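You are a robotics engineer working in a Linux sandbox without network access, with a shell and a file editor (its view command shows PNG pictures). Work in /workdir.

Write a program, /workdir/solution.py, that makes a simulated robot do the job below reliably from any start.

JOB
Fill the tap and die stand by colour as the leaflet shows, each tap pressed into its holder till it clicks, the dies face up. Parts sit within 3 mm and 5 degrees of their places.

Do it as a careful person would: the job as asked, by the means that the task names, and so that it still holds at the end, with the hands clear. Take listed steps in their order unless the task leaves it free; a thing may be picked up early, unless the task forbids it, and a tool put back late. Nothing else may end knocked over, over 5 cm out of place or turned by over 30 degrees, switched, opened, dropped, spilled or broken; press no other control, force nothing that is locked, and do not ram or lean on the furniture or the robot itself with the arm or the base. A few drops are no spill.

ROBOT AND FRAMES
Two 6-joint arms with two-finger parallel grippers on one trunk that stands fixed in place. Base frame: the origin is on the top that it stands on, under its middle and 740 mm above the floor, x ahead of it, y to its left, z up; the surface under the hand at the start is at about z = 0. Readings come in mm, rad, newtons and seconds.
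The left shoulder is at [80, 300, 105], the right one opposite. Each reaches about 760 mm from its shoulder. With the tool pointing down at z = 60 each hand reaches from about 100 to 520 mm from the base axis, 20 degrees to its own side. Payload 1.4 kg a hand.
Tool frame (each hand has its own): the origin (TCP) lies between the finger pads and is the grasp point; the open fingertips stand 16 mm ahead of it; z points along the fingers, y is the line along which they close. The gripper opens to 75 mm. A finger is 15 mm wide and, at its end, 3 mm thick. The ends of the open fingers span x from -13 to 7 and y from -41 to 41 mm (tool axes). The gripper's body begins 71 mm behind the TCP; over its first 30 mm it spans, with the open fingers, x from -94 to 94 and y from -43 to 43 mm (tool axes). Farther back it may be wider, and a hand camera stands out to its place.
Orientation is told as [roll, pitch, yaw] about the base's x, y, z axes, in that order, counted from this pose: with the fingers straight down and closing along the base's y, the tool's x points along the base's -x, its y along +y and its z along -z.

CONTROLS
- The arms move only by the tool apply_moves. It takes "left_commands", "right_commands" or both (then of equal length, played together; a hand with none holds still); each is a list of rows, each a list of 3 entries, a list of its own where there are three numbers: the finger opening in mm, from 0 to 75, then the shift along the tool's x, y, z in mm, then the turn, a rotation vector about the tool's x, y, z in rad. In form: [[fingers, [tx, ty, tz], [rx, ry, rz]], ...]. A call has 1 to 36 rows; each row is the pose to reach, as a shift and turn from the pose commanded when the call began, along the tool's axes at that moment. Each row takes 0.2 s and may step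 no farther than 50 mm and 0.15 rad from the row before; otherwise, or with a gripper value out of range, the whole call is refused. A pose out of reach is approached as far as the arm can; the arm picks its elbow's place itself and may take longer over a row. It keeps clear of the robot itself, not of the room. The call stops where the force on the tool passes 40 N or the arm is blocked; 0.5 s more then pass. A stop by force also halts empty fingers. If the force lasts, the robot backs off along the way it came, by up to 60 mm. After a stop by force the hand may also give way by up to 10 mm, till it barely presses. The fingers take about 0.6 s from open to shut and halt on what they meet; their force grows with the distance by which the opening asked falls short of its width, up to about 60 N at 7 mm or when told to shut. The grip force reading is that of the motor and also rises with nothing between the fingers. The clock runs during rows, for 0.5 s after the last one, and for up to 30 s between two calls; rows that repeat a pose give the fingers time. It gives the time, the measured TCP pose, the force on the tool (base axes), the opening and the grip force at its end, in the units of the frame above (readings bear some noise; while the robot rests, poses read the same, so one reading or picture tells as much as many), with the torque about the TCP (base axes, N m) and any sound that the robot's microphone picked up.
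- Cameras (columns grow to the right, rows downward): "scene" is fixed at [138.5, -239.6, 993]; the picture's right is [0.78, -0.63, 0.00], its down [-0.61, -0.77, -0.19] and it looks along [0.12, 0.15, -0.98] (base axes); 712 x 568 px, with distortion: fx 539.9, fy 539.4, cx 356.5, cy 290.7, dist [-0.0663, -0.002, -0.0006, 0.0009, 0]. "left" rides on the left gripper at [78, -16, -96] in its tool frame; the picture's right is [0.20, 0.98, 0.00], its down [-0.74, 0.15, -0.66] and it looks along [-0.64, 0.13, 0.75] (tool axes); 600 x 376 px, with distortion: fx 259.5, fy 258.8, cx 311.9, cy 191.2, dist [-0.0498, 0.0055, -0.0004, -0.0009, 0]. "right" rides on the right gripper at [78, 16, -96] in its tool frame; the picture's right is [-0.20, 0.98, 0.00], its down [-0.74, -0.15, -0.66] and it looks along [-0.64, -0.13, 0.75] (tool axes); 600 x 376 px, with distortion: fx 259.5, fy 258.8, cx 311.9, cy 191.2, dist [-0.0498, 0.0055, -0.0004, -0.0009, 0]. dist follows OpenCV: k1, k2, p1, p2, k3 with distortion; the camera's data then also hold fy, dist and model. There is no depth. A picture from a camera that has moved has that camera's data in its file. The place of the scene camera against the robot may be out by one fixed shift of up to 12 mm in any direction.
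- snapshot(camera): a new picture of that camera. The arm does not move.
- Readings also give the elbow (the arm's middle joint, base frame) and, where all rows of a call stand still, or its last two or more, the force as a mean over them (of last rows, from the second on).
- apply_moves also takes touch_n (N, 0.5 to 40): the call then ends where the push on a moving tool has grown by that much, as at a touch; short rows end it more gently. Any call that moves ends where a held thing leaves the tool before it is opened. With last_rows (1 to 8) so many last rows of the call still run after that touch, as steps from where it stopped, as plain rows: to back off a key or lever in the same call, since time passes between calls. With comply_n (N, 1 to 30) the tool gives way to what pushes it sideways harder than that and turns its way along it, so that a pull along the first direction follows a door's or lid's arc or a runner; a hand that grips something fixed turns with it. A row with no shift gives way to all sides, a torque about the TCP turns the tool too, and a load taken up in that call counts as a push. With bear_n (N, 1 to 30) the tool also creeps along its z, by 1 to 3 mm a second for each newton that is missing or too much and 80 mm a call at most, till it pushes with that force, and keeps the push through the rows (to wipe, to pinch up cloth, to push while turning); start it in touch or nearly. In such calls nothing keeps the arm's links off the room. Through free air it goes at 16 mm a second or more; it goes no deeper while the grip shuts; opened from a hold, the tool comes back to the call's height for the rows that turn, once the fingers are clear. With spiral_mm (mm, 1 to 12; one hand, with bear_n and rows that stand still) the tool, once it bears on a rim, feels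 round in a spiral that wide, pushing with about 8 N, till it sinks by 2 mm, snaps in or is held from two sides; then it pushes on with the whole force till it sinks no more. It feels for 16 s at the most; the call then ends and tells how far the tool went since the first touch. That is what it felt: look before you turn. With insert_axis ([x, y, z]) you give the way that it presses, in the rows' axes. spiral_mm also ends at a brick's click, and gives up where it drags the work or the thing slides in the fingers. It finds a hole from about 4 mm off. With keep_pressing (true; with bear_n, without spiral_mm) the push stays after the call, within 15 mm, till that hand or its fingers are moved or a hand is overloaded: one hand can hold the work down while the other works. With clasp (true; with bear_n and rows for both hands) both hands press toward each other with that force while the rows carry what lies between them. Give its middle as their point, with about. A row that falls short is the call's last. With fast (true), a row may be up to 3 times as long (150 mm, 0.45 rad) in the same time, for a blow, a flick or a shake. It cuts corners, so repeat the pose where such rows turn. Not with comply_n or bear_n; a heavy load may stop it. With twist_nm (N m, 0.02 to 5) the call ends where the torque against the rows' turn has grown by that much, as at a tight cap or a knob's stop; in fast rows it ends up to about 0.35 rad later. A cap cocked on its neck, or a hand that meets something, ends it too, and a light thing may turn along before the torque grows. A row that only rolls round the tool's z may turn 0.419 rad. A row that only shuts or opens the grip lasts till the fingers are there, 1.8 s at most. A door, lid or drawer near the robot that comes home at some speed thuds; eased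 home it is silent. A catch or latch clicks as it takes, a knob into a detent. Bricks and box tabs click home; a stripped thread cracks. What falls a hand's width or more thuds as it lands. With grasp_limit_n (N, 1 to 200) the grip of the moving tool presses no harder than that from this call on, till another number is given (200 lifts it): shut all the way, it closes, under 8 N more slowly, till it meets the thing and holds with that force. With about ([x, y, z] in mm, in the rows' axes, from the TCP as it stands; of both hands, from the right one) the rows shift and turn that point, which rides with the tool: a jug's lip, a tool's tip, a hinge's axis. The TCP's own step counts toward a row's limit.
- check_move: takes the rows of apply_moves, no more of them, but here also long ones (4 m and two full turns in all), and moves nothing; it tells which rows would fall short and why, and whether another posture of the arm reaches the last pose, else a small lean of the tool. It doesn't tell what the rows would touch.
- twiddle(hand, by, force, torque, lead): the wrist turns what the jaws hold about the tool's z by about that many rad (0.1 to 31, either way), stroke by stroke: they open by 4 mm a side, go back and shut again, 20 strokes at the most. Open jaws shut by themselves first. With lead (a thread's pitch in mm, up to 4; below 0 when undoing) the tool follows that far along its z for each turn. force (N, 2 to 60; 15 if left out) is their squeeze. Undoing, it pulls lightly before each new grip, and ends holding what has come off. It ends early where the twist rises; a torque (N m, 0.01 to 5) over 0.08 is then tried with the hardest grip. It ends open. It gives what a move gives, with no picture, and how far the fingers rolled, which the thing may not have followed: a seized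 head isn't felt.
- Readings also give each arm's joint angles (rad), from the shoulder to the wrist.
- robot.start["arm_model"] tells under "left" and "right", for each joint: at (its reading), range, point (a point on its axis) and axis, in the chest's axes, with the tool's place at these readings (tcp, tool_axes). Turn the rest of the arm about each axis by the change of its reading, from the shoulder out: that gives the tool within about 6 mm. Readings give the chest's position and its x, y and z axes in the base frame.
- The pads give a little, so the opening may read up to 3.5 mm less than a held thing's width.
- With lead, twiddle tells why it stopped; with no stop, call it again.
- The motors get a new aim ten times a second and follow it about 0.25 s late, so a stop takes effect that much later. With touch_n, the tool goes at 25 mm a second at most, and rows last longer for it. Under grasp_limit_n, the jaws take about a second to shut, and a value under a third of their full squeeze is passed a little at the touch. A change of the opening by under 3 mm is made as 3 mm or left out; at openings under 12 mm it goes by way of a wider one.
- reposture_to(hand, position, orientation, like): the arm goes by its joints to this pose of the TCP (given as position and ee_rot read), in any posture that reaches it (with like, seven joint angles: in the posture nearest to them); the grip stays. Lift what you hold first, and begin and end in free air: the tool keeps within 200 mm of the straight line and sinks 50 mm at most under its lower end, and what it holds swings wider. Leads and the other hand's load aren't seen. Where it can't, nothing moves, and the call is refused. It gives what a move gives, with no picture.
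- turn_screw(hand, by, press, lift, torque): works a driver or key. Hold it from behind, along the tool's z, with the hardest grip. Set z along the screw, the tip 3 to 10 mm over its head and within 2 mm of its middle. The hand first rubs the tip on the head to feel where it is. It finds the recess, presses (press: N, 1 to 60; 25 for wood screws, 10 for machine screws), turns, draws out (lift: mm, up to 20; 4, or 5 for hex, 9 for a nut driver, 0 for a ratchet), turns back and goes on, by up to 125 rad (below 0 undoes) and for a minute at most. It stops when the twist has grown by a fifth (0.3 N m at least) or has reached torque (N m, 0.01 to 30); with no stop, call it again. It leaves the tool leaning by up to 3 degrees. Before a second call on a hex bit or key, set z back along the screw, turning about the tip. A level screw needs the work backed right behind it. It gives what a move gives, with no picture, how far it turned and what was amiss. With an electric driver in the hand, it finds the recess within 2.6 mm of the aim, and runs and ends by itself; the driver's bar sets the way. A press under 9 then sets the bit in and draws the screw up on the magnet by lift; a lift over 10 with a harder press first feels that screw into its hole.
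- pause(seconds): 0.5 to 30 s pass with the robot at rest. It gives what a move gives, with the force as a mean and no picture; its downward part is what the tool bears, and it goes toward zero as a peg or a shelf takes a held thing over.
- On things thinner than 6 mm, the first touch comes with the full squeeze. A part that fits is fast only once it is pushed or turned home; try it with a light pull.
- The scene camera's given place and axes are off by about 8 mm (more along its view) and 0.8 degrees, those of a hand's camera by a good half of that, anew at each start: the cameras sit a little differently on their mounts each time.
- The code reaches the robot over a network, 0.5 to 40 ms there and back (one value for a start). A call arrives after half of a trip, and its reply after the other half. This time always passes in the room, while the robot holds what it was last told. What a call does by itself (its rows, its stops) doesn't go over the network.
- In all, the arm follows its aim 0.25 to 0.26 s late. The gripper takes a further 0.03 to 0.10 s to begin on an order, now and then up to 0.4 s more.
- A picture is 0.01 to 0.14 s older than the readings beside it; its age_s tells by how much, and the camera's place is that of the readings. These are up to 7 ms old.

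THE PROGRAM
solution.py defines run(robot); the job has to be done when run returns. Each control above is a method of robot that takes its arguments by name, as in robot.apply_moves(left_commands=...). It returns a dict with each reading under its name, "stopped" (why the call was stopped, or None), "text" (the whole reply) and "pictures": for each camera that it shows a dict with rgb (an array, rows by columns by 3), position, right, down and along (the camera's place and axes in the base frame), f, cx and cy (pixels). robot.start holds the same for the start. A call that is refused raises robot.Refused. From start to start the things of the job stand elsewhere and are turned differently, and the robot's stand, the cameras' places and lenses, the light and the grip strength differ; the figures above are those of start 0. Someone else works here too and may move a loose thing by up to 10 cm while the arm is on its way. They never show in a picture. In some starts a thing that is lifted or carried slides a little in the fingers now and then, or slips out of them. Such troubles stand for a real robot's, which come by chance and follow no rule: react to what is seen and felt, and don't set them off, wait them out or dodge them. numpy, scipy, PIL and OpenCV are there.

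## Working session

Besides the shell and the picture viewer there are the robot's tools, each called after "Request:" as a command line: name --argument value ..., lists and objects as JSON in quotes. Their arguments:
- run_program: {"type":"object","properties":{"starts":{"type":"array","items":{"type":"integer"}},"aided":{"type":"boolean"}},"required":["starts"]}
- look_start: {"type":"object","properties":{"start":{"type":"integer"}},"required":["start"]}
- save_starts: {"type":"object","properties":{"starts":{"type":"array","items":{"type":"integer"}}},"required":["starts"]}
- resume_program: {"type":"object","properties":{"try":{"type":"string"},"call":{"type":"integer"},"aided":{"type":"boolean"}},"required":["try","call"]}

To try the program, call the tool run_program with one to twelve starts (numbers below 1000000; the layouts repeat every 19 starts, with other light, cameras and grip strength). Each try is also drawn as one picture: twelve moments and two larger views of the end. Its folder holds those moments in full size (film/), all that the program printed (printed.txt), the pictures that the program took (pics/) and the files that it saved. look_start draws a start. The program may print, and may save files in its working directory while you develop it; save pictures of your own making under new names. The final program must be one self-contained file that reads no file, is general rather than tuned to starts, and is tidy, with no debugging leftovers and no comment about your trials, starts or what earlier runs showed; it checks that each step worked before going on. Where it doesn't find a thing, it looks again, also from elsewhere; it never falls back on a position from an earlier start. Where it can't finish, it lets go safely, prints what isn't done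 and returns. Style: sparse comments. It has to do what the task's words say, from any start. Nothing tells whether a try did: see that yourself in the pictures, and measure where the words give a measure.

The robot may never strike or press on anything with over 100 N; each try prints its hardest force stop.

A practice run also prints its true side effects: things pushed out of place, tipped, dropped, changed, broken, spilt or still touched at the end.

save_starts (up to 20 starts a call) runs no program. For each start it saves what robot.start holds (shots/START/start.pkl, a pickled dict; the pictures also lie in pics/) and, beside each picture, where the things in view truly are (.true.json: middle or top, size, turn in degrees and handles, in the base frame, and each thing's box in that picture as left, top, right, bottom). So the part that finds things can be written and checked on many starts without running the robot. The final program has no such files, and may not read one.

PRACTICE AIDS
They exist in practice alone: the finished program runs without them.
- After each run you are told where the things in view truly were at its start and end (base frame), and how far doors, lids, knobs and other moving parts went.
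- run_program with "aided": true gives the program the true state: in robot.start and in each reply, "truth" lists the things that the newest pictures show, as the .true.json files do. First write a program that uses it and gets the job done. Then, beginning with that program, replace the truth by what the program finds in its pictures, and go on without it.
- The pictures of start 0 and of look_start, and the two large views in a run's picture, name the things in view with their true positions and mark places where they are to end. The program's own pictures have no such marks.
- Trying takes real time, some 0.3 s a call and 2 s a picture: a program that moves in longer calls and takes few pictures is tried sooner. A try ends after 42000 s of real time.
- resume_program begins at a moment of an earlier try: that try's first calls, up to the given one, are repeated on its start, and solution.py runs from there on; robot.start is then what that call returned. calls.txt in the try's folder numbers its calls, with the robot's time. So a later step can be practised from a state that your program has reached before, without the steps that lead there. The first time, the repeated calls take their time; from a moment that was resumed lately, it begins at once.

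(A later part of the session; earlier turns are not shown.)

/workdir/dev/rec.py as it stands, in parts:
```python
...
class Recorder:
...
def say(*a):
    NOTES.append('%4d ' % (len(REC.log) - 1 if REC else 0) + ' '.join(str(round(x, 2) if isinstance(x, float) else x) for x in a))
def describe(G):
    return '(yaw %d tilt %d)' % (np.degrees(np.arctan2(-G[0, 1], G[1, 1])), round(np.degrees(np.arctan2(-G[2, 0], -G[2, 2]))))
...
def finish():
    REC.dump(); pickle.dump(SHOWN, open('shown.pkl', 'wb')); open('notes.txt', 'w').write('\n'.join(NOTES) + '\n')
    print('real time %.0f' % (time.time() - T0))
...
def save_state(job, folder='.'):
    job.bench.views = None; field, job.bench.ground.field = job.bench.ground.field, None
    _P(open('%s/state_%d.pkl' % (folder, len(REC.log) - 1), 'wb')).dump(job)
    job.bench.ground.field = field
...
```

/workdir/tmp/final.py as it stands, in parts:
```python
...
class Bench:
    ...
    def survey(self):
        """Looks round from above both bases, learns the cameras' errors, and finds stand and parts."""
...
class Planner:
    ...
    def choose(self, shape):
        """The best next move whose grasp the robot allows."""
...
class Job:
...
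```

View /workdir/runs/053_start467/film.png

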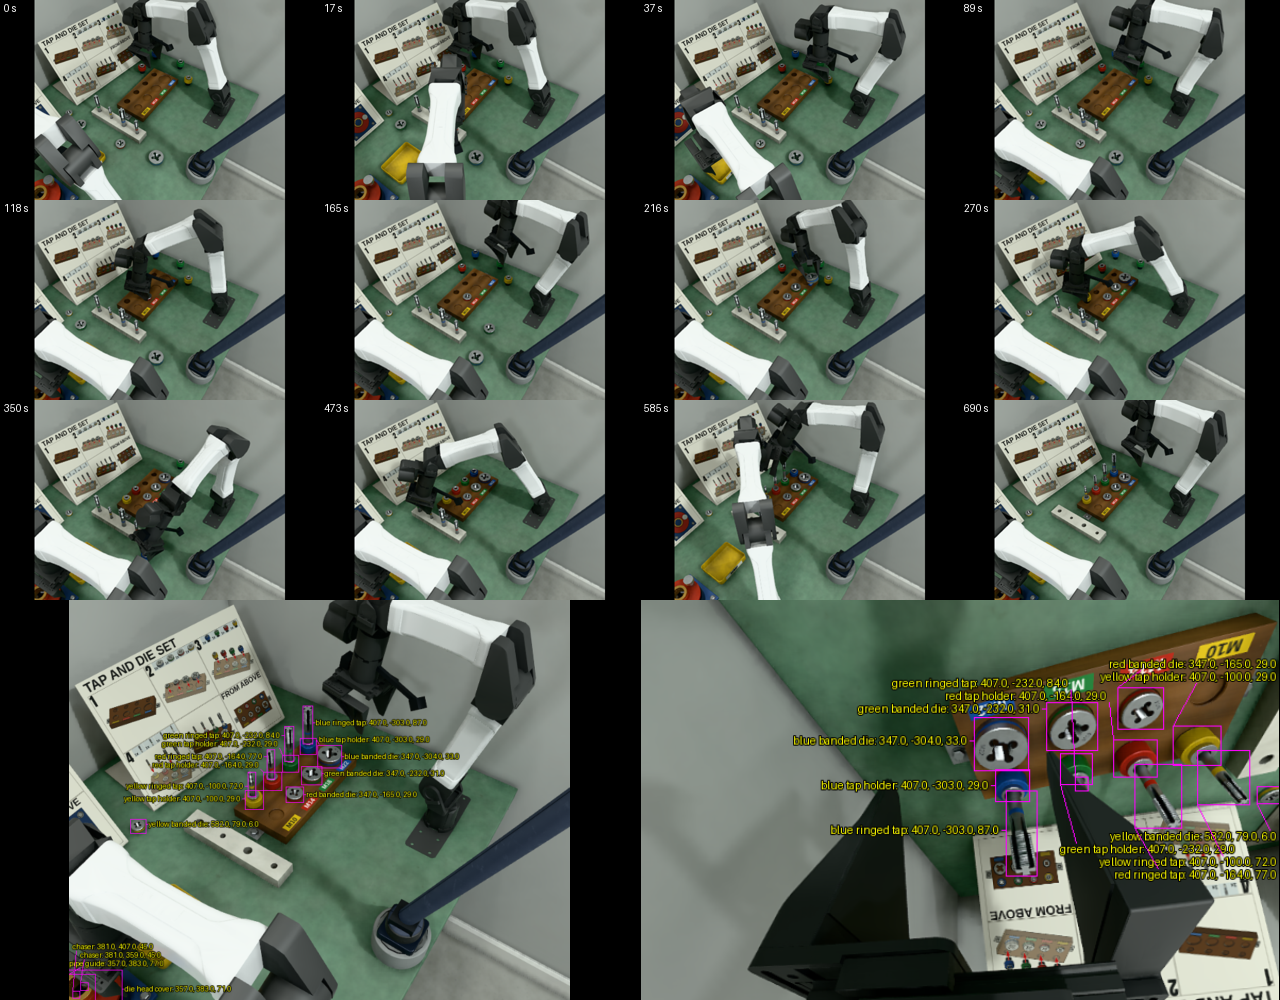

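View /workdir/runs/053_start473/film.png

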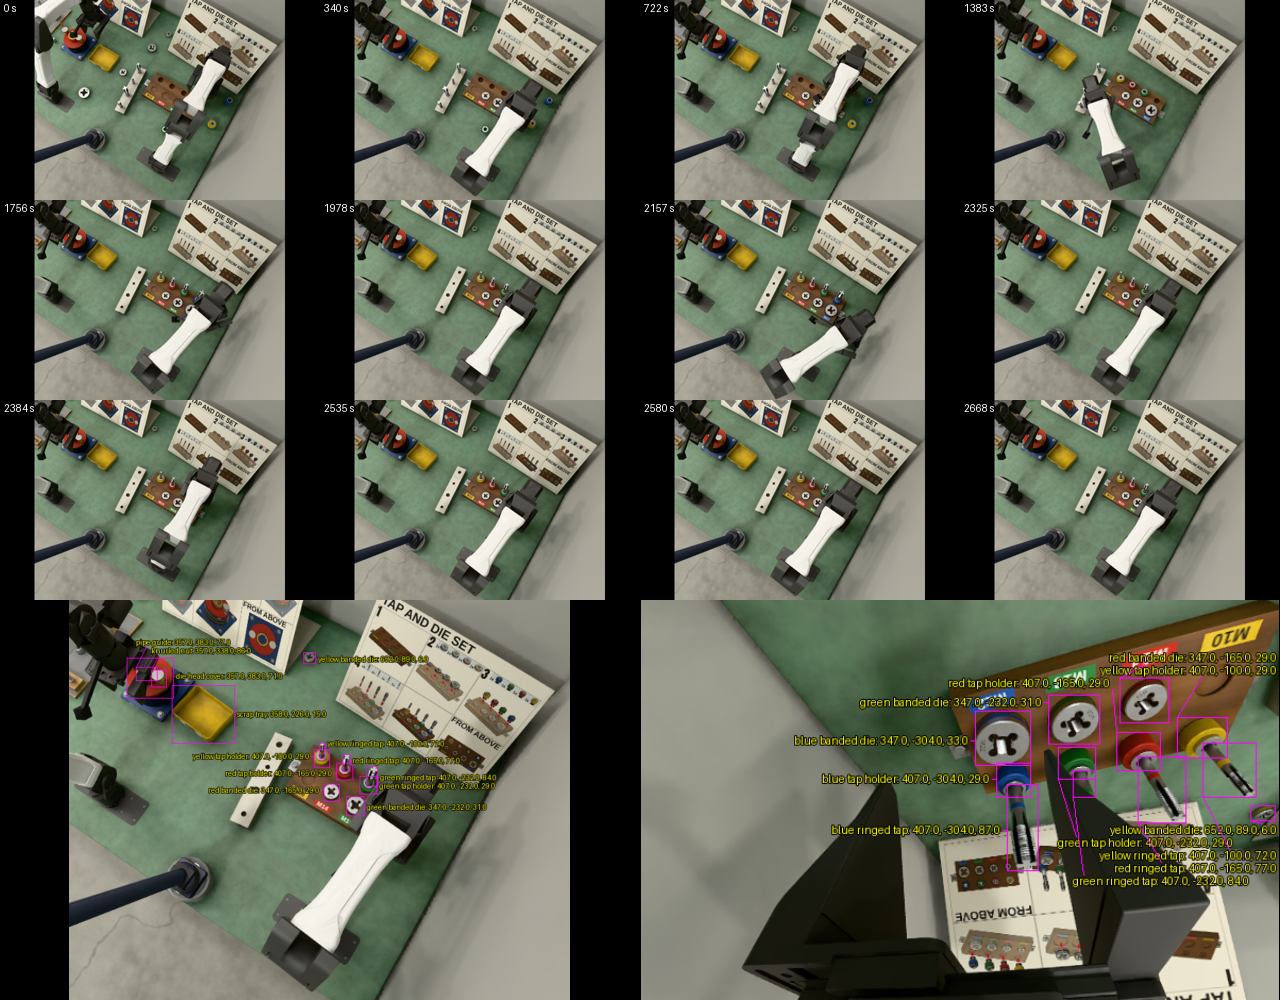

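```bash
cd /workdir && cat dev/pp.py dev/late.py; ls runs/053_start467 runs/053_start467/pics | head -40; cat src/f_plan.py
```

```text
import sys,cv2,glob,numpy as np
# scale cols run n n n ...
sc,cols,run=float(sys.argv[1]),int(sys.argv[2]),sys.argv[3]
ims=[]
for n in sys.argv[4:]:
    f=glob.glob('/workdir/runs/%s/pics/%03d_*.png'%(run,int(n)))[0]
    im=cv2.imread(f)
    if 'scene' in f: im=cv2.resize(im,(471,376)); im=np.pad(im,((0,0),(0,129),(0,0)))
    else: im=np.ascontiguousarray(im[::-1,::-1])
    cv2.putText(im,f.split('/')[-1][:-4],(5,20),0,0.7,(0,255,255),2); ims.append(cv2.resize(im,None,fx=sc,fy=sc,interpolation=cv2.INTER_AREA))
while len(ims)%cols: ims.append(ims[0]*0)
cv2.imwrite('/workdir/tmp/a.png',np.vstack([np.hstack(ims[i:i+cols]) for i in range(0,len(ims),cols)]))
import sys,glob,os
for d in sorted(sum((glob.glob('/workdir/runs/%s*'%a) for a in sys.argv[1:]),[])):
    ns=sorted((int(os.path.basename(f).split('_')[0]),os.path.basename(f).split('_')[1][:-4]) for f in glob.glob(d+'/pics/*.png'))
    print(os.path.basename(d),'late scene:',[n for n,c in ns if c=='scene' and n>50][:6],'last:',[n for n,c in ns[-2:]])
runs/053_start467:
calls.txt
film
film.png
pics
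printed.txt
solution.py

runs/053_start467/pics:
000_left.json
000_left.png
000_right.json
000_right.png
000_scene.json
000_scene.png
002_left.json
002_left.png
005_left.json
005_left.png
007_left.json
007_left.png
008_scene.json
008_scene.png
010_left.json
010_left.png
013_left.json
013_left.png
015_left.json
015_left.png
016_scene.json
016_scene.png
018_left.json
018_left.png
021_left.json
021_left.png
023_left.json
023_left.png
024_scene.json
024_scene.png
026_right.json


# ---------------------------------------------------------------- planning

class Move:
    """One way to carry a part: the arm, its grasp and the part's pose in the hand, and where the part is put."""

    def __init__(self, cost, arm=None, grasp=None, held=None, waist=None, target=None):
        self.cost, self.arm, self.grasp, self.held, self.waist, self.target = cost, arm, grasp, held, waist, target


def opening(shape, held, cramped=False):
    return shape.span(held) + (10 if cramped else 18)


def backed(T, distance):
    return shifted(T, -distance * T[:3, 2])


class Planner:
    TILTS = np.radians([-42, -37, -30, -20, -10, 0, 10, 20, 27, 32, 36, 40, 44, 48])
    TURNS = np.radians([0] + [s * a for a in range(12, 121, 12) for s in (1, -1)])
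    LEVERS = np.array([420, 420, 330, 230, 190, 100])
    APPROACH, HOVER = 45.0, 14.0

    def __init__(self, bench):
        self.bench, self.random = bench, np.random.default_rng(0)
        self.failed, self.known = [], {}

    def clearance(self, arm, Q, gap, held=None, skip=(), onto=None):
        """For each posture, the distances to things around and to what lies beneath; at a grasp, the other arm is parked."""
        bench, hand = self.bench, np.s_[:, :-Arm.LINK_BALLS]
        C, r = arm.balls(Q, gap, held)
        near = np.minimum(bench.ground.distance(C), norm(C[..., :2]) - 50)
        for shape, thing in bench.things.items():
            if shape not in skip:
                close = (norm(C[..., :2] - thing.T[:2, 3]) < shape.height + 90) & (C[..., 2] < 240)
                near[close] = np.minimum(near[close], part_distance(C[close], shape, thing.T))
        if bench.rack is not None:
            near = np.minimum(near, box_distance(C, bench.rack, bench.RACK_HALF, bench.RACK_HEIGHT))
        for a, b, radius in arm.bones(Q):
            near[hand] = np.minimum(near[hand], line_distance(C[hand], a, b) - radius + 6)
        for other in bench.arms:
            if other is not arm:
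                q = other.chain.ik(other.parking) if onto else other.posture
                centres, radii = other.balls(q[None], 75)
                for p, radius in zip(centres[0, -Arm.UPPER_BALLS:], radii[-Arm.UPPER_BALLS:] + 25):
                    near = np.minimum(near, norm(C - p) - radius)
                near = np.minimum(near, norm(C - at(other.chain.fk(q), (-25, 0, -35))) - 95)
                for a, b, radius in other.bones(q[None]):
                    near = np.minimum(near, line_distance(C, a, b) - radius)
        table, stand = C[..., 2] + (0 if onto else -30), box_distance(C, bench.stand.T, Stand.half, Stand.height)
        if onto:
            (stand if onto == "stand" else table)[:, :-Arm.BODY_BALLS] += 15
        return (near - r).min(1), (np.minimum(table, stand) - r).min(1)

    def costs(self, arm, lines, gap, skip, onto):
        """What each line of tool poses costs: infinite where it is out of reach or touches something."""
        costs, reached, Q = np.full(len(lines), np.inf), [], []
        for i, line in enumerate(lines):
            postures = arm.chain.postures(line)
            margin = min(map(arm.chain.margin, postures)) if len(postures) == len(line) else 0
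            if margin > 0.06:
                q = postures[0]
                swing = (14 if onto == "stand" else 2) * (q[4] - np.pi / 2) ** 2
                past_mast = 5 * ramp(q[0], 1.4, 1.8)
                costs[i] = 10 * np.exp(-margin / 0.08) + 0.8 * q[5] ** 2 + swing + 10 * np.exp(-q[2] / 0.3) + past_mast
                reached.append(i)
                Q += postures
        if reached:
            clear = np.minimum(*self.clearance(arm, np.array(Q), gap, None, skip, onto)).reshape(len(reached), -1).min(1)
            costs[reached] += np.where(clear > 1, 50 * np.exp(-np.maximum(clear, 0) / 5), np.inf)
        return costs

    def lift(self, shape, T):
        """How far a part has to rise to be free of its seat."""
        seated = not lying(T) and (self.bench.on_stand(T[:3, 3]) or isinstance(shape, Tap))
        return shape.depth + self.HOVER if seated else self.HOVER

    def line(self, shape, T, G):
        """The tool's poses round a grasp G of a part at T: there, on the way in, and lifted."""
        raised = shifted(G, UP * self.lift(shape, T))
        return [G, raised, backed(G, self.APPROACH / 3), backed(G, self.APPROACH * 2 / 3), backed(G, self.APPROACH)]

    def hidden(self, shape, T, eyes):
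        """What it costs that other parts stand between each eye and a part."""
        mark = at(T, UP * shape.mark)
        P, room = mark + (eyes - mark)[:, None] * np.linspace(0.15, 0.85, 12)[:, None], np.full(len(eyes), 100.0)
        for other, where in self.bench.others(shape):
            if norm(where[:2, 3] - mark[:2]) < 150:
                room = np.minimum(room, part_distance(P, other, where).min(1))
        return 4 * ramp(room, 9, 1)

    def obscured(self, shape, T, eyes):
        """From 0 to 1, how badly each eye sees the paint of a lying part: end on, or past something."""
        mark = at(T, UP * shape.mark)
        rays = unit(eyes - mark)
        room = self.bench.room(mark + rays[:, None] * np.arange(shape.slim + 6, 150, 7)[:, None], shape).min(1)
        return np.maximum(ramp(np.abs(rays @ T[:3, 2]), 0.8, 0.97), ramp(room, 5, 0))

    def cheapest_pose(self, arm, shape, T, poses, cramped=False):
        """The cost and the number of the best of some tool poses at a part."""
        onto, gap = "stand" if self.bench.on_stand(T[:3, 3]) else "table", opening(shape, inv(poses[0]) @ T, cramped)
        costs = self.costs(arm, [self.line(shape, T, G) for G in poses], gap, [shape], onto)
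        eyes = np.array([(backed(G, back) @ arm.mount)[:3, 3] for G in poses for back in (0, 30)])
        costs += (14 * self.obscured(shape, T, eyes) if cramped else self.hidden(shape, T, eyes)).reshape(-1, 2).sum(1)
        for G in self.failed:
            costs += [40 * np.exp(-norm(rotvec(G[:3, :3].T @ H[:3, :3])) / 0.2 - norm((G - H)[:3, 3]) / 20) for H in poses]
        return costs.min(), costs.argmin()

    def best_line(self, arm, shape, T, tool_pose):
        """The cheapest of the tool's poses at a part, over all headings that its lie allows."""

        def price(yaws):
            cost, best = self.cheapest_pose(arm, shape, T, [tool_pose(yaw) for yaw in yaws])
            return cost, yaws[best]

        if abs(T[2, 2]) < 0.9:
            cost, yaw = price(np.arctan2(T[1, 2], T[0, 2]) + np.array([0, np.pi]))
        else:
            d = T[:2, 3] - arm.chain.base
            cost, yaw = price(np.arctan2(d[1], d[0]) + self.TURNS)
            if 5 < cost < np.inf:
                cost, yaw = price(yaw + np.radians([0, -8, -4, 4, 8]))
        return cost, tool_pose(yaw)

    def grasps(self, arm, shape, T):
        """The best grasp for each tilt; a holder that lies close to something is also taken by its ends."""
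        key = arm.side, T.tobytes()
            found = self.known[key] = []
            for turn in (0, np.pi / 2) if norm(T[:2, 3] - arm.chain.base) < 720 else ():
                if turn and not (isinstance(shape, Holder) and lying(T) and sum(move.cost < 12 for move in found) < 6):
                    break
                for tilt in self.TILTS:
                    cost, G = self.best_line(arm, shape, T, lambda yaw: shape.grasp(T, tool_rot(yaw + turn, tilt)))
                    if np.isfinite(cost):
                        found.append(Move(cost + 2 * (tilt - 0.2) ** 2, arm, G, inv(G) @ T))
        return sorted(self.known[key], key=lambda move: move.cost)

    def cramped_grasps(self, arm, shape, T):
        """The best grasps with barely opened fingers, for a part that lies in a tight spot."""
        heading, found = np.arctan2(T[1, 2], T[0, 2]), []
        for waist, turn, lean, extra in shape.holds():
            poses = [shape.grasp(T, rot(UP * (heading + turn)) @ rot([lean, 0, 0]) @ tool_rot(yaw, tilt), waist)
                     for yaw in (0, np.pi) for tilt in np.radians(range(-42, 43, 12))]
            cost, best = self.cheapest_pose(arm, shape, T, poses, True)
            found.append(Move(cost + extra + 10, arm, poses[best], inv(poses[best]) @ T, waist))
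        return sorted(found, key=lambda move: move.cost)[:4]

    def placing(self, arm, shape, held, target):
        """The best tool pose that puts a held part on the target, with the fingers closing level."""
        on_stand, axis = self.bench.on_stand(target[:3, 3]), held[:3, 2]
        tilt = np.arctan2(-axis[0], -axis[2])
        if upright(target) and abs(tilt) > 1.15 or endwise(held) and not lying(target):
            return np.inf, None
        # On the open bench, a part that is set down a little aslant rights itself.
        tilt -= np.sign(tilt) * np.radians(angle(target[:3, 2], UP))
        lean = (np.clip(tilt, -0.65, 0.8) - tilt) * (not on_stand and not endwise(held) and (upright(target) or isinstance(shape, Die)))
        lean = lean if upright(target) else np.clip(lean, -0.15, 0.15)
        level = tool_rot(0, 0.2)[0] if endwise(held) else (0, 1, 0)
        grip = inv(pose(frame(level, rot([0, lean, 0]) @ axis), held[:3, 3]))

        def tool_pose(yaw):
            return pose(frame((-np.sin(yaw), np.cos(yaw), 0), target[:3, 2]), target[:3, 3] + UP * shape.radius * abs(lean)) @ grip

        cost, G = self.best_line(arm, shape, target, tool_pose)
        return cost + 500 * lean ** 2 + ((14 if tilt > 0 else 28) * tilt ** 2 + 40 * tilt ** 4) * on_stand, G

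    def direct(self, shape, T, target, limit=np.inf):
        best = Move(limit)
        for arm in self.bench.arms:
            if norm(target[:2, 3] - arm.chain.base) < 680:
                for move in self.grasps(arm, shape, T):
                    if move.cost < best.cost and (lying(target) or not move.waist):
                        cost = move.cost + self.placing(arm, shape, move.held, target)[0]
                        if cost < best.cost:
                            best = Move(cost, arm, move.grasp, move.held, move.waist, target)
        return best

    def room(self, P, shape):
        return np.minimum(self.bench.ground.distance(P * (1, 1, 0) + 20 * UP), self.bench.room(P, shape))

    def free_spots(self, shape, count=6):
        """Clear places on the bench between the arms, where a part can be set down for a new grasp."""
        P = np.mgrid[90:480:15, -330:260:15, 20:21].reshape(3, -1).T.astype(float)
        room = self.room(P, shape)
        reach = np.array([norm(P[:, :2] - arm.chain.base) for arm in self.bench.arms])
        merit = np.minimum(room, 75) - 0.15 * np.maximum(reach - 400, 0).sum(0) - 0.5 * np.maximum(220 - reach, 0).sum(0)
        spots = []
        for p in P[np.argsort(-merit)][np.sort(-merit) < 0][:400]:
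            if len(spots) < count and all(norm(p[:2] - s[:2, 3]) > 50 for s in spots):
                spots.append(flat(*p[:2]))
        return [s for s in spots if room[np.argmin(norm(P[:, :2] - s[:2, 3]))] > shape.radius + 12]

    def lies(self, shape, spots, count, sags):
        """Poses on its side at some spots, with a number of headings each, in which both ends of a part have room."""
        poses = [shape.laid(*spot[:3, 3], yaw, sag) for spot in spots for yaw in np.arange(count) * 2 * np.pi / count for sag in sags]
        return [T for T in poses if self.room(at(T, [UP * 0, UP * shape.height]), shape).min() > shape.slim + 4]

    def cheapest(self, shape, T, stations):
        """The best move to any station; these are given with the cost of going on from them."""
        best = Move(np.inf)
        for onward, target in sorted(stations, key=lambda s: s[0]):
            if onward + 1 < best.cost:
                move = self.direct(shape, T, target, best.cost - onward)
                if move.arm:
                    best, move.cost = move, move.cost + onward
        return best

    def next_move(self, shape):
        """The next move for a part: home if that is safe, else to a place and a lie from which it gets there."""
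        T, stations, self.known = self.bench.things[shape].T, [(0, self.bench.home(shape))], {}
        best = self.cheapest(shape, T, stations)
        if best.cost > 9:
            spots = self.free_spots(shape)
            if not isinstance(shape, Tap):
                stations += [(self.cheapest(shape, spot, stations).cost + 4, spot) for spot in spots]
                best = self.cheapest(shape, T, stations)
            if not upright(T) and best.cost > 25:
                lies = self.lies(shape, spots, 12, shape.sags[:1])
                nearest = sorted(stations, key=lambda s: s[0])[:3]
                stations += [(self.cheapest(shape, lie, nearest).cost + 12, lie) for lie in lies]
                overturned = [] if lying(T) else [shape.laid(*spot[:3, 3], 0, -np.pi / 2) for spot in spots]
                stations += [(self.cheapest(shape, over, stations).cost + 8, over) for over in overturned]
                for arm in self.bench.arms * int(lying(T)):
                    self.known[arm.side, T.tobytes()] = self.grasps(arm, shape, T) + self.cramped_grasps(arm, shape, T)
                best = self.cheapest(shape, T, stations)
        return best

    def choose(self, shape):
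        """The best next move whose grasp the robot allows."""
        for _ in range(12):
            move = self.next_move(shape)
            if not move.arm or all(move.arm.allows(backed(move.grasp, back)) for back in (-7, self.APPROACH)):
                break
            self.failed.append(move.grasp)
        return move

    def spare(self, arm, shape, held):
        """A free place where a held part can be set down."""
        spots = self.free_spots(shape)
        poses = spots + self.lies(shape, spots, 6, shape.sags)
        return min(poses, key=lambda T: self.placing(arm, shape, held, T)[0] - 100 * T[2, 2], default=None)

    def vantages(self, arm, point, slopes, distances, turns=(0, 20, -20, 45, -45)):
        """Clear tool poses from which an arm's camera sees a point."""
        d = point[:2] - arm.chain.base
        for distance, slope, turn in itertools.product(distances, np.radians(slopes), np.radians(turns)):
            heading = np.arctan2(d[1], d[0]) + turn
            R, ray = tool_rot(heading, 1.2 - slope), rot(UP * heading) @ (np.cos(slope), 0, -np.sin(slope))
            T = pose(R, point - distance * ray - R @ arm.mount[:3, 3])
            q = arm.chain.ik(T)
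            if arm.chain.margin(q) > 0.1 and np.min(self.clearance(arm, q[None], 75)) > 22:
                yield T

    def route(self, arm, goal, gap, held=None):
        """Corner postures of a clear way to a goal posture, or None; it wants more room the farther it is from its ends."""
        nodes, limits = np.array([arm.posture, goal]), arm.chain.limits
        ends = np.array(self.clearance(arm, nodes, gap, held)) - 2

        def lacking(Q):
            wanted = np.minimum((ends[:, None] + 0.12 * norm((Q[:, None] - nodes[:2]) * self.LEVERS)).min(2), 24)
            clear = np.hstack([self.clearance(arm, part, gap, held) for part in np.array_split(Q, len(Q) // 2000 + 1)])
            return (wanted - clear).max(0) + 100 * (clear[0] < min(3, ends[0].min()))

        lack = np.full((2, 2), np.nan)
        drawn_in = [arm.chain.ik(arm.lookout(0, radius, z, 0, tilt)) for radius, z, tilt in ((260, 210, 15), (150, 270, 32))]
        for count in (0, 25, 60, 150, 300):
            if count:
                f = self.random.uniform(-0.2, 1.2, (6 * count, 1)).clip(0, 1)
                Q = nodes[0] + f * (goal - nodes[0])
                Q += (self.random.choice(drawn_in, len(Q)) - Q) * self.random.uniform(-0.7, 1, f.shape).clip(0) * (0, 1, 1, 1, 1, 0)
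                Q += self.random.normal(0, self.random.uniform(0.05, 0.45, f.shape) * (0.4, 1, 1, 1, 0.5, 0.7))
                Q = np.vstack([arm.came_by, np.clip(Q, limits[:, 0] + 0.1, limits[:, 1] - 0.1)])
                nodes = np.vstack([nodes, Q[lacking(Q) < 0][:count]])
                lack = np.pad(lack, (0, len(nodes) - len(lack)), constant_values=np.nan)
            lengths = norm((nodes[:, None] - nodes) * self.LEVERS)
            linked = lengths <= np.sort(lengths, 1)[:, min(7, len(nodes) - 1), None]
            linked[:2] |= lengths[:2] < (np.inf if count < 100 else 300)
            i, j = np.nonzero(np.triu((linked | linked.T) & np.isnan(lack), 1))
            if len(i):
                steps = (lengths[i, j] / 14).astype(int) + 2
                along = lacking(np.vstack([np.linspace(nodes[a], nodes[b], n) for a, b, n in zip(i, j, steps)]))
                lack[i, j] = lack[j, i] = np.maximum.reduceat(along, np.cumsum(steps) - steps).clip(0)
            before = dijkstra(np.where(lack < 14, lengths + 60 + 100 * lack, 0), indices=1, return_predecessors=True)[1]
            way = [0]
            while before[way[-1]] >= 0:
                way.append(before[way[-1]])
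            self.worst = lack[way[:-1], way[1:]].max() if way[1:] else 100  #D
            if way[1:] and lack[way[:-1], way[1:]].max() <= count / 22:
                return nodes[way[1:]]
        return None
```

```bash
cd /workdir && cat dev/lib.py; cat dev/e10.py; ls dev | tr '\n' ' '; ls src; cat src/e_*.py
```

```text
import glob,pickle,json,os,sys,time
_src=''.join(open(f).read() for f in sorted(glob.glob('/workdir/src/[a-z]_*.py')))
open('/workdir/tmp/all.py','w').write(_src)
exec(compile(_src,'/workdir/tmp/all.py','exec'))
exec(open('/workdir/dev/rec.py').read())
np.set_printoptions(precision=2,suppress=True,linewidth=170)
def save(name,im): cv2.imwrite('/workdir/tmp/'+name,np.clip(im,0,255).astype(np.uint8)[...,::-1] if im.ndim==3 else im)
def grid(ims,n):
    ims=list(ims)
    while len(ims)%n: ims.append(ims[0]*0)
    return np.vstack([np.hstack(ims[i:i+n]) for i in range(0,len(ims),n)])
def overlay(view,items,centre=None,w=130,h=110,s=4,others=()):
    if centre is None: x=y=0; w,h=view.size
    else:
        c=view.project(centre); x=int(np.clip(c[0]-w//2,0,view.size[0]-w)); y=int(np.clip(c[1]-h//2,0,view.size[1]-h))
    im=cv2.resize((view.rgb[y:y+h,x:x+w]/np.float32(256))*(0.6+0.4*view.open[y:y+h,x:x+w,None]).astype(np.float32),None,fx=s,fy=s,interpolation=cv2.INTER_CUBIC).clip(0,255).astype(np.uint8)
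    for shape,T in items:
        rows=exposed(view,shape,T,others)[0]
        if not len(rows): continue
        for p in view.project(at(T,rows[:,:3])):
            cv2.circle(im,tuple((((p-[x,y]+.5)*s-.5)*16).astype(int).tolist()),20 if s>1 else 12,(255,0,255),-1,cv2.LINE_AA,4)
    return im[::-1,::-1] if view.size[1]<400 else im
class Replay:
    class Refused(Exception): pass
    def __init__(s,run):
        s.log=pickle.load(open(glob.glob(f'/workdir/runs/{run}/log.pkl')[0],'rb')); s.start=s.log[0][2]; s.i=0
    def __getattr__(s,name):
        def call(**kw):
            s.i+=1; assert s.log[s.i][0]==name,(s.i,name,s.log[s.i][0]); return s.log[s.i][2]
        return call
TRUTH=pickle.load(open('/workdir/tmp/truth.pkl','rb'))
def tname(shape):
    c,k=shape.name.split(); return c+{'die':' banded die','holder':' tap holder','tap':' ringed tap'}[k]
def topmap(b):
    im=np.repeat(np.clip(255-b.ground.top*1.5,0,255)[...,None],3,2).astype(np.uint8).copy()
    im=cv2.resize(im,None,fx=2,fy=2,interpolation=cv2.INTER_NEAREST)
    for s,t in b.things.items():
        p=((t.T[:2,3]-b.ground.grid[0,0])/2.5).astype(int); cv2.circle(im,(int(p[1]),int(p[0])),int(s.radius/2.5),[(220,200,0),(255,0,0),(0,170,0),(0,0,255)][s.colour],1)
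    return im[::-1,::-1]


_run = run
def run(robot):
    global REC
    REC = Recorder(robot)
    try: _run(REC)
    except Exception: say(traceback.format_exc()); print(traceback.format_exc()[-400:])
    finish()
arm1.py both.sh cam0.py cmp.py drops.py e1.py e10.py e11.py e12.py e13.py e14.py e15.py e16.py e17.py e18.py e19.py e2.py e20.py e3.py e4.py e5.py e6.py e7.py e8.py e9.py ed.py ends.py final.py kin0.py late.py lib.py lib8.py mem.py mem2.py mk.sh mon.sh n.sh pics.py pp.py q.sh rec.py shapefit.py smoke.py sum.py sv.py t1.py t10.py t11.py t12.py t13.py t14.py t15.py t16.py t17.py t18.py t19.py t2.py t20.py t21.py t22.py t23.py t24.py t25.py t26.py t27.py t28.py t3.py t30.py t31.py t32.py t33.py t34.py t35.py t36.py t37.py t38.py t39.py t4.py t40.py t41.py t42.py t43.py t5.py t50.py t51.py t52.py t53.py t54.py t55.py t56.py t57.py t58.py t59.py t6.py t60.py t61.py t62.py t63.py t64.py t65.py t66.py t67.py t68.py t69.py t7.py t70.py t71.py t72.py t73.py t74.py t75.py t76.py t77.py t78.py t8.py t80.py t81.py t82.py t83.py t84.py t85.py t86.py t87.py t88.py t89.py t89o.py t9.py t90.py t91.py t92.py t93.py t94.py t95.py t96.py t97.py t98.py a_geom.py
b_vision.py
c_arm.py
d_space.py
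e_bench.py
f_plan.py
g_job.py


# ---------------------------------------------------------------- what is where

class Bench:
    """The robot's knowledge of the bench, kept up from its pictures."""
    RACK_HALF, RACK_HEIGHT, PITCH = np.array([125.0, 24.0]), 27.0, 65.0
    # Look-out poses about an arm's base: inward heading, radius, height, turn, tilt, finger opening.
    LOOKOUTS = ((0, 280, 170, 0, 15, 75), (5, 200, 170, -50, 5, 55), (10, 150, 155, 0, -3, 75), (30, 240, 190, 0, 20, 30),
                (55, 190, 170, 50, 4, 75), (55, 270, 195, 0, 20, 10), (45, 320, 185, -50, 20, 45), (15, 300, 180, 50, 15, 75),
                (15, 200, 190, 0, 10, 75))

    def __init__(self, robot):
        self.robot, self.scene, self.ground = robot, Camera(), Ground()
        self.arms = [Arm(robot, side) for side in ("right", "left")]
        self.shapes = [kind(colour) for kind in (Die, Holder, Tap) for colour in range(4)]
        self.things, self.last_seen, self.sightings, self.stand, self.rack = {}, {}, [], None, None

    def picture(self, arm=None):
        name = arm.side if arm else "scene"
        view = View(self.robot.snapshot(camera=name)["pictures"][name])
        view.source, view.state, view.gap = (arm, (arm.q, arm.way), arm.gap) if arm else (self.scene, view.T, None)
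        view.arms = [(other, other.posture, other.gap) for other in self.arms if other is not arm]
        return self.aimed(view)

    def aimed(self, view):
        """Gives a picture its camera's present estimate, and masks the robot in it."""
        view.T = view.source.camera(view.state)
        view.open[:] = 1
        if view.source is not self.scene:
            view.source.mask(view, view.gap)
        for arm, q, gap in view.arms:
            centres, radii = arm.balls(q[None], gap)
            balls = list(zip(centres[0], radii)) + [(p, r) for a, b, r in arm.bones(q[None]) for p in np.linspace(a[0], b[0], 8)]
            for p, r in balls:
                if (p - view.eye) @ view.T[:3, 2] > 0.6 * np.linalg.norm(p - view.eye):
                    cv2.circle(view.open, view.project(p).round().astype(int).tolist(), int(r * view.scale(p)), 0, -1)
        return view

    def others(self, shape):
        return [(s, t.T) for s, t in self.things.items() if s is not shape]

    def forget(self, shape):
        self.last_seen[shape] = self.things.pop(shape).T[:3, 3]

    def match(self, view, shape, T, reach, spread=(0.005, 0.005, 0.005, 5, 5, 3), others=None):
        """Fits a shape to a picture within reach of the pose T."""
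        others = self.others(shape) if others is None else others
        d = T[:3, 3] - view.eye
        if isinstance(shape, Part):
            if d @ view.T[:3, 2] < 0.5 * norm(d):
                return Fit(view, shape, T, spread, reaches=())
            if upright(T) and (isinstance(shape, Tap) or self.on_stand(T[:3, 3])):
                others = others + [(Plinth, flat(*T[:2, 3]))]
        if reach:
            step = np.clip(1.6 / view.scale(T[:3, 3]), reach / 20, reach / 2)
            T = best_shift(view, shape, T, disc(reach, step), others)
        back = np.kron(np.eye(2), T[:3, :3].T)
        return Fit(view, shape, T, back @ np.diag(np.square(spread)) @ back.T, others, (4, 3, 2))

    def leeway(self, shape, T):
        """How far a resting part's pose may differ from T, as turns about and shifts along the base's axes."""
        if lying(T):
            return (0.02, 0.02, 0.05, 4, 4, 2) if isinstance(shape, Die) else (0.06, 0.06, 0.12, 4, 4, 2)
        if self.on_stand(T[:3, 3]):
            return 0.04, 0.04, 0.005, 4, 4, 2.5
        return 0.005, 0.005, 0.005, 4, 4, 0.6 if isinstance(shape, Tap) else 2

    @staticmethod
    def sure(fit):
        enough = {Stand: 60, Die: 24, Holder: 26, Tap: 15}[type(fit.shape)] * (0.4 if fit.support > 0.85 else 1)
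        return fit.support > 0.5 and fit.count > enough

    def sight_stand(self, view, reach, others=()):
        fit = self.match(view, self.stand.shape, self.stand.T, reach, [0.02] * 3 + [6] * 3, self.others(None) + list(others))
        if self.sure(fit):
            self.sightings.append(Sighting(self.stand, fit))
            return fit

    def look(self, arm, held=None):
        """Takes a picture with a hand's camera, and learns from all that it shows."""
        view = self.picture(arm)
        carried = [(held[0], arm.T @ held[1])] if held else []
        self.sightings = [s for s in self.sightings if s.source is not arm or np.abs(s.state[0] - arm.q).max() > 0.07]
        self.sight_stand(view, 6, carried)
        for shape, thing in self.things.items():
            if view.scale(thing.T[:3, 3]) > 0.9 and not self.on_stand(thing.T[:3, 3]) and thing.T[2, 2] > 0.99:
                fit = self.match(view, shape, thing.T, 7, others=self.others(shape) + carried)
                if self.sure(fit):
                    self.sightings.append(Sighting(thing, fit))
        adjust(self.sightings, 1)
        self.ground.carve(self.aimed(view))
        return view

    def merit(self, views, shape, T, reach):
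        """How strongly the pictures speak for a part at T, and where they put it."""
        total, weights, sum_p = 0.0, 1e-6, T[:3, 3] * 1e-6
        for view in views:
            size = view.scale(T[:3, 3])
            if size < 0.42 or not view.sees(view.project(at(T, UP * shape.height / 2))):
                continue
            fit = self.match(view, shape, T, reach)
            weight = fit.shown * min(size, 1.2)
            total += weight * np.clip(fit.support - 0.45, -0.1, 1)
            if self.sure(fit):
                weights, sum_p = weights + weight ** 2, sum_p + weight ** 2 * fit.T[:3, 3]
        return total, shifted(T, (sum_p / weights - T[:3, 3]) * (1, 1, 0))

    def refine(self, views, shape, T):
        """One pose from several pictures, each of which may be a little out."""
        for reach in (8, 3, 0):
            H, g = np.diag(1 / np.square([0.25] * 3 + [10] * 3)), np.zeros(6)
            for view in views:
                fit = self.match(view, shape, T, reach, [0.07] * 3 + [4] * 3)
                if fit.support > 0.35:
                    info = np.linalg.inv(np.linalg.inv(fit.info + np.eye(6) * 1e-4) + np.diag(np.square([0.015] * 3 + [1.2] * 3)))
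                    D = inv(T) @ fit.T
                    H, g = H + info, g + info @ np.r_[rotvec(D[:3, :3]), D[:3, 3]]
            T = nudged(T, np.linalg.solve(H, g))
        return T

    def rested(self, views, shape, T):
        """The pose near T in which a part rests on a flat top or in a seat, unless the pictures show it leaning."""
        T = self.refine(views, shape, T)
        mark, ends = at(T, UP * shape.mark), [UP * 0, UP * shape.height]
        levels = (Stand.height, shape.place[2]) if self.on_stand(mark) else (0, shape.rest)
        poses = [flat(*mark[:2], z) for z in levels]
        poses += [shape.laid(*mark[:2], levels[0], np.arctan2(T[1, 2], T[0, 2]), sag) for sag in shape.sags]
        misses = [norm(at(P, ends) - at(T, ends)).max() + shape.slim * norm(P[:3, 2] - T[:3, 2]) / 2 for P in poses]
        level, leaning = poses[np.argmin(misses)], shifted(T, UP * max(-shape.lowest(T), 0))
        if min(misses) < 4 or min(misses) < 14 and self.merit(views, shape, level, 8)[0] > 0.6 * self.merit(views, shape, T, 8)[0]:
            return level
        return leaning

    def plausible(self, shape, T):
        """Whether a part at T is clear of the known things, and has something to rest on."""
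        low, room = shape.lowest(T), self.room(at(T, [UP * shape.mark]), shape)[0]
        return room > 1 and (low < 12 or low < 50 and room < shape.height - shape.mark + shape.radius)

    def hunt(self, views, shape, allowed):
        """Poses in which a fallen part may be: at each unexplained patch of its colour, the attitude that shows best."""
        known = [at(self.stand.T, rectangle(self.stand.shape.label(shape.colour), 15, 31, 0, 2, 2)[:, :3])]
        known += [at(T, np.vstack([(r + 3) * spokes(12)[0] + UP * z for z in (z0 - 2, z1 + 2)]))
                  for other, T in self.others(shape) if other.colour == shape.colour for r, z0, z1 in other.solids]
        shifts, guesses = disc(0.3 * shape.slim + 1.6, 0.15 * shape.slim + 0.75), []
        for view in views:
            for ray, area in view.without(known).blobs(shape.colour):
                depth = (25 - view.eye[2]) / min(ray[2], -0.01)
                p = view.eye + depth * ray
                if view.focal[0] < 0.42 * depth or not 0.15 < area * depth ** 2 / shape.paint < 2.5 or not allowed(p):
                    continue
                poses = [shape.painted_at(p, R, view.eye) for R in attitudes(shape.turn_step)]
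                poses.sort(key=lambda T: -scan(view, shape, T, shifts).max() * shape.likeness(view, T))
                poses = [shifted(T, ray * (z - shape.lowest(T)) / ray[2]) for T in poses[:12] for z in (0, 8, 17, 26.5, 36, 46)]
                scored = [(sum(scan(v, shape, T, shifts).max() * shape.likeness(v, T) for v in views) * (1 - T[2, 3] / 400), T)
                          for T in poses if self.plausible(shape, T)]
                guesses += sorted(scored, key=lambda g: -g[0])[:6]
        for _, T in sorted(guesses, key=lambda g: -g[0])[:20]:
            T = self.rested([view for view in views if view.scale(T[:3, 3]) > 0.42], shape, T)
            if self.plausible(shape, T):
                yield T

    def standing(self, views, shape, allowed):
        """Places, with their merits, where a part may stand on the bench or in the rack."""
        guesses, tried = [], []
        for view in views:
            for p in spots(view, *shape.spot, allowed=allowed):
                fit = self.match(view, shape, flat(p[0], p[1], shape.rest), 12)
                if fit.support > 0.4:
                    guesses.append((fit.count, flat(*fit.T[:2, 3], shape.rest)))
        for _, T in sorted(guesses, key=lambda g: -g[0]):
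            if len(tried) < 5 and all(norm(T[:3, 3] - t[:3, 3]) > 12 for _, t in tried):
                tried.append(self.merit(views, shape, T, 8))
        return tried

    def discover(self, views, shape):
        merit, T = max(self.standing(views, shape, self.ground.near_bare(FIELD)), key=lambda t: t[0], default=(0, None))
        if merit > 0.15:
            self.things[shape] = Thing(shape, T)

    def locate(self, views, shape, guess=None):
        """The merit and pose of the best sign of a part, however it lies: anywhere, or at and round a guess."""

        def allowed(P):
            return self.ground.near_bare(P, 35) & (guess is None or norm((P - at(guess, UP * shape.mark))[..., :2]) < 70)

        tried, poses = self.standing(views, shape, allowed(FIELD)), list(self.hunt(views, shape, allowed))
        for T in poses + [guess] * (guess is not None and bool(self.plausible(shape, guess))):
            tried.append((0.85 * self.merit(views, shape, T, 8)[0] * np.mean([shape.likeness(view, T) for view in views]), T))
        say("  locate", [(round(float(m), 2), at(T, UP * shape.height / 2).round(), round(angle(T[:3, 2], UP))) for m, T in sorted(tried, key=lambda t: -t[0])[:3]])  #D
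        return max(tried, key=lambda t: t[0], default=(0, None))

    def find_rack(self, views, taps):
        """Finds the white rack round any tap that was found, then looks for the others in its holes."""
        seeds = [self.things[tap].T[:2, 3] for tap in taps if tap in self.things]
        yaws = np.radians(range(0, 360, 2))
        poses = [flat(*p, 0, yaw) @ flat(x * self.PITCH, 0) for p in seeds for x in (0.5, 1.5) for yaw in yaws]
        if not poses:
            return
        poses += [self.rack] * (self.rack is not None)
        top = np.array([(x, y, self.RACK_HEIGHT) for x in range(-117, 118, 13) for y in (-17, 17)])
        beside = np.vstack([top * (1, 1.9, 1), [(x, y, self.RACK_HEIGHT) for x in (-136, 136) for y in range(-16, 17, 4)]])
        score = np.zeros(len(poses))
        for points, weight in ((top, 1), (beside, -0.7)):
            P = np.array([at(T, points) for T in poses])
            for view in views:
                uv = view.project(P)
                score += weight * ((view.kind_at(STEEL, uv) - 0.5) * view.sees(uv)).mean(1)
        if self.rack is not None and score[-1] > score.max() - 0.15 * len(views):
            return
        self.rack = poses[score.argmax()]
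        holes = [self.rack @ flat(x * self.PITCH, 0, Tap.rest) for x in (-1.5, -0.5, 0.5, 1.5)]
        for tap in taps:
            if tap not in self.things or min(norm((self.things[tap].T - T)[:2, 3]) for T in holes) > 10:
                self.things.pop(tap, None)
                merit, T = max((self.merit(views, tap, flat(*T[:3, 3]), 8) for T in holes), key=lambda m: m[0])
                if merit > 0.15:
                    self.things[tap] = Thing(tap, T)

    def calibrate(self, views, reach):
        self.sightings = []
        for view in views:
            self.aimed(view)
            if not self.sight_stand(view, min(reach, 25)) and view.first:
                self.sightings.append(Sighting(self.stand, view.first))
            wide = view.source is not self.scene and view.source is not self.arms[0]
            for thing in self.things.values():
                if view.scale(thing.T[:3, 3]) > 0.42:
                    fit = self.match(view, thing.shape, thing.T, reach if wide else min(reach, 10))
                    if self.sure(fit):
                        self.sightings.append(Sighting(thing, fit))
        adjust(self.sightings)
        for view in views:
            self.aimed(view)

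    def chart(self, views):
        self.ground = Ground()
        for view in views:
            self.ground.carve(view)

    def explain(self):
        """Takes what is known by its shape, and the room that the arms themselves take up, out of the height map."""
        if self.rack is not None:
            self.ground.explain(self.rack, self.RACK_HALF, 16)
        self.ground.explain(self.stand.T, Stand.half, 12)
        self.ground.explain(self.stand.T, Stand.half + (-45, 30), 10, 10)
        self.ground.explain(flat(-30, 20), (50, 420), 10, 60)
        for arm in self.arms:
            self.ground.explain(flat(*arm.chain.base), (40, 100), 10, 10)
            self.ground.explain(flat(*arm.chain.base), 0, 125, 10)
            for lookout in self.LOOKOUTS:
                self.ground.explain(flat(*arm.lookout(*lookout[:5])[:2, 3]), 0, 110, lookout[2] - 30)
        for shape, thing in self.things.items():
            for z in np.linspace(0, shape.height, 5):
                self.ground.explain(flat(*at(thing.T, UP * z)[:2]), 0, shape.radius + 12)

    def home(self, shape):
        """Where a part belongs."""
        return flat(*at(self.stand.T, shape.place))

    def on_stand(self, p):
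        return (np.abs(at(inv(self.stand.T), p)[:2]) < Stand.half).all()

    def room(self, P, shape):
        """How far some points are from stand, rack and the other parts."""
        room = box_distance(P, self.stand.T, Stand.half, Stand.height)
        if self.rack is not None:
            room = np.minimum(room, box_distance(P, self.rack, self.RACK_HALF, self.RACK_HEIGHT))
        for other, T in self.others(shape):
            room = np.minimum(room, part_distance(P, other, T))
        return room

    def survey(self):
        """Looks round from above both bases, learns the cameras' errors, and finds stand and parts."""
        views, self.rack = [], None
        for arm in self.arms[::-1]:
            for i, lookout in enumerate(self.LOOKOUTS):
                arm.opening = lookout[5]
                arm.run([arm.chain.ik(arm.lookout(*lookout[:5]))])
                views += [self.picture(source) for source in [arm] + [None] * (i in (2, 5, 8))]
        for arm in self.arms:
            arm.fit_mount([(view, view.gap) for view in views if view.source is arm])
        stand = Stand()
        for view in views:
            fit = find_stand(self.aimed(view), stand)
            view.first = fit if fit and self.sure(fit) else None
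        fits = [view.first for view in views if view.first]
        if not fits:
            return False
        middle = min(fits, key=lambda f: sum(np.linalg.norm(f.T[:3, 3] - g.T[:3, 3]) for g in fits)).T
        self.stand = Thing(stand, flat(*middle[:2, 3], 0, np.arctan2(middle[1, 0], middle[0, 0])))
        adjust([Sighting(self.stand, fit) for fit in fits if np.linalg.norm(fit.T[:3, 3] - middle[:3, 3]) < 90])
        self.calibrate(views, 12)
        trusted = [view for view in views if view.source is not self.arms[1]]
        self.chart(trusted)
        for shape in self.shapes:
            self.discover(trusted[::2], shape)
        self.calibrate(views, 35)
        self.calibrate(views, 10)
        self.chart(views)
        for shape in self.shapes:
            self.things.pop(shape, None)
            self.discover(views, shape)
        self.find_rack(views, self.shapes[8:])
        self.calibrate(views, 6)
        self.chart(views)
        self.explain()
        self.views = views  #D
        return True
```

```bash
cd /workdir && cat src/d_space.py; cat > dev/e21.py <<'E'


def run(robot):
    global REC
    REC = Recorder(robot)
    try:
        job = Job(REC); job.bench.survey(); save_state(job)
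        s = job.bench.shapes[0]
        move = job.planner.choose(s) if s in job.bench.things else None
        print(s.name, move and (move.cost, move.arm and describe(move.grasp)))
    except Exception: say(traceback.format_exc()); print(traceback.format_exc()[-400:])
    finish()
E
sh dev/mk.sh dev/rec.py dev/e21.py
```

```text
# ---------------------------------------------------------------- free space

class Ground:
    """Heights of whatever stands about unrecognised, from where pictures show bare bench."""
    CELL, TALL = 5.0, 400.0

    def __init__(self):
        self.grid = np.stack(np.meshgrid(np.arange(-60, 780, self.CELL), np.arange(-780, 660, self.CELL), indexing="ij"), -1)
        self.top, self.field = np.full(self.grid.shape[:2], self.TALL), None

    def carve(self, view):
        bare = (view.maps[TABLE] > 0.6 * STEPS).astype(np.uint8) & view.open
        bare = cv2.erode(cv2.morphologyEx(bare, cv2.MORPH_OPEN, np.ones((5, 5), np.uint8)), np.ones((3, 3), np.uint8))
        for z in range(0, 150, 10):
            i, j = np.nonzero(self.top > z)
            P = np.c_[self.grid[i, j], np.full(len(i), z)]
            uv, d = view.project(P), P - view.eye
            ahead, far = d @ view.T[:3, 2], np.linalg.norm(d, axis=1)
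            ok = view.sees(uv) & (ahead > 0.55 * far) & (-d[:, 2] > 0.35 * far) & (view.focal[0] > 0.42 * ahead)
            ok[ok] = bare[tuple(uv[ok].round().astype(int).T[::-1])] > 0
            self.top[i[ok], j[ok]] = z
        self.field = None

    def explain(self, T, half, rounding, height=0):
        """Clears the footprint of something that is known by its shape."""
        inside = norm(np.maximum(np.abs((self.grid - T[:2, 3]) @ T[:2, :2]) - half, 0)) < rounding
        self.top[inside] = np.minimum(self.top[inside], height)
        self.field = None

    def near_bare(self, P, reach=35):
        far = ndimage.distance_transform_edt(ndimage.grey_closing(self.top, 3) > 0) * self.CELL
        return sample(packed(far), np.atleast_2d((P[..., :2] - self.grid[0, 0]) / self.CELL)[..., ::-1]) < reach

    def distance(self, P):
        if self.field is None:
            top = ndimage.grey_closing(ndimage.grey_opening(self.top, 2), 3)
            # The tall things ahead are the leaflets, which lean back.
            for i in np.nonzero(self.grid[:, 0, 0] > 400)[0]:
                top[i] = np.where(top[i] < self.TALL, top[i], np.minimum(np.maximum(top[i - 1], 15) + 2.3 * self.CELL, top[i]))
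            levels = np.arange(0, 300, self.CELL)
            across = np.array([cv2.distanceTransform((z >= top).astype(np.uint8), cv2.DIST_L2, cv2.DIST_MASK_PRECISE) for z in levels])
            drops = np.arange(len(levels), dtype=np.float32)[:, None, None]
            squares = [(across[k::-1] ** 2 + drops[:k + 1] ** 2).min(0) for k in range(len(levels))]
            self.field = (np.sqrt(np.dstack(squares)) - 0.5) * self.CELL
        index = np.moveaxis((P - (*self.grid[0, 0], 0)) / self.CELL, -1, 0)
        return ndimage.map_coordinates(self.field, index, order=1, mode="nearest")


def box_distance(P, T, half, height):
    d = np.abs(at(inv(T), P) - UP * height / 2) - (*half, height / 2)
    return np.linalg.norm(np.maximum(d, 0), axis=-1) + np.minimum(d.max(-1), 0)


def part_distance(P, shape, T):
    local = at(inv(T), P)
    r, best = np.hypot(local[..., 0], local[..., 1]), np.inf
    for radius, z0, z1 in shape.solids:
        a, b = r - radius, np.abs(local[..., 2] - (z0 + z1) / 2) - (z1 - z0) / 2
        best = np.minimum(best, np.hypot(np.maximum(a, 0), np.maximum(b, 0)) + np.minimum(np.maximum(a, b), 0))
    return best


def line_distance(P, a, b):
    d = (b - a)[:, None]
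    f = np.clip(((P - a[:, None]) * d).sum(-1) / (d * d).sum(-1), 0, 1)
    return np.linalg.norm(P - a[:, None] - f[..., None] * d, axis=-1)
2421 solution.py
```

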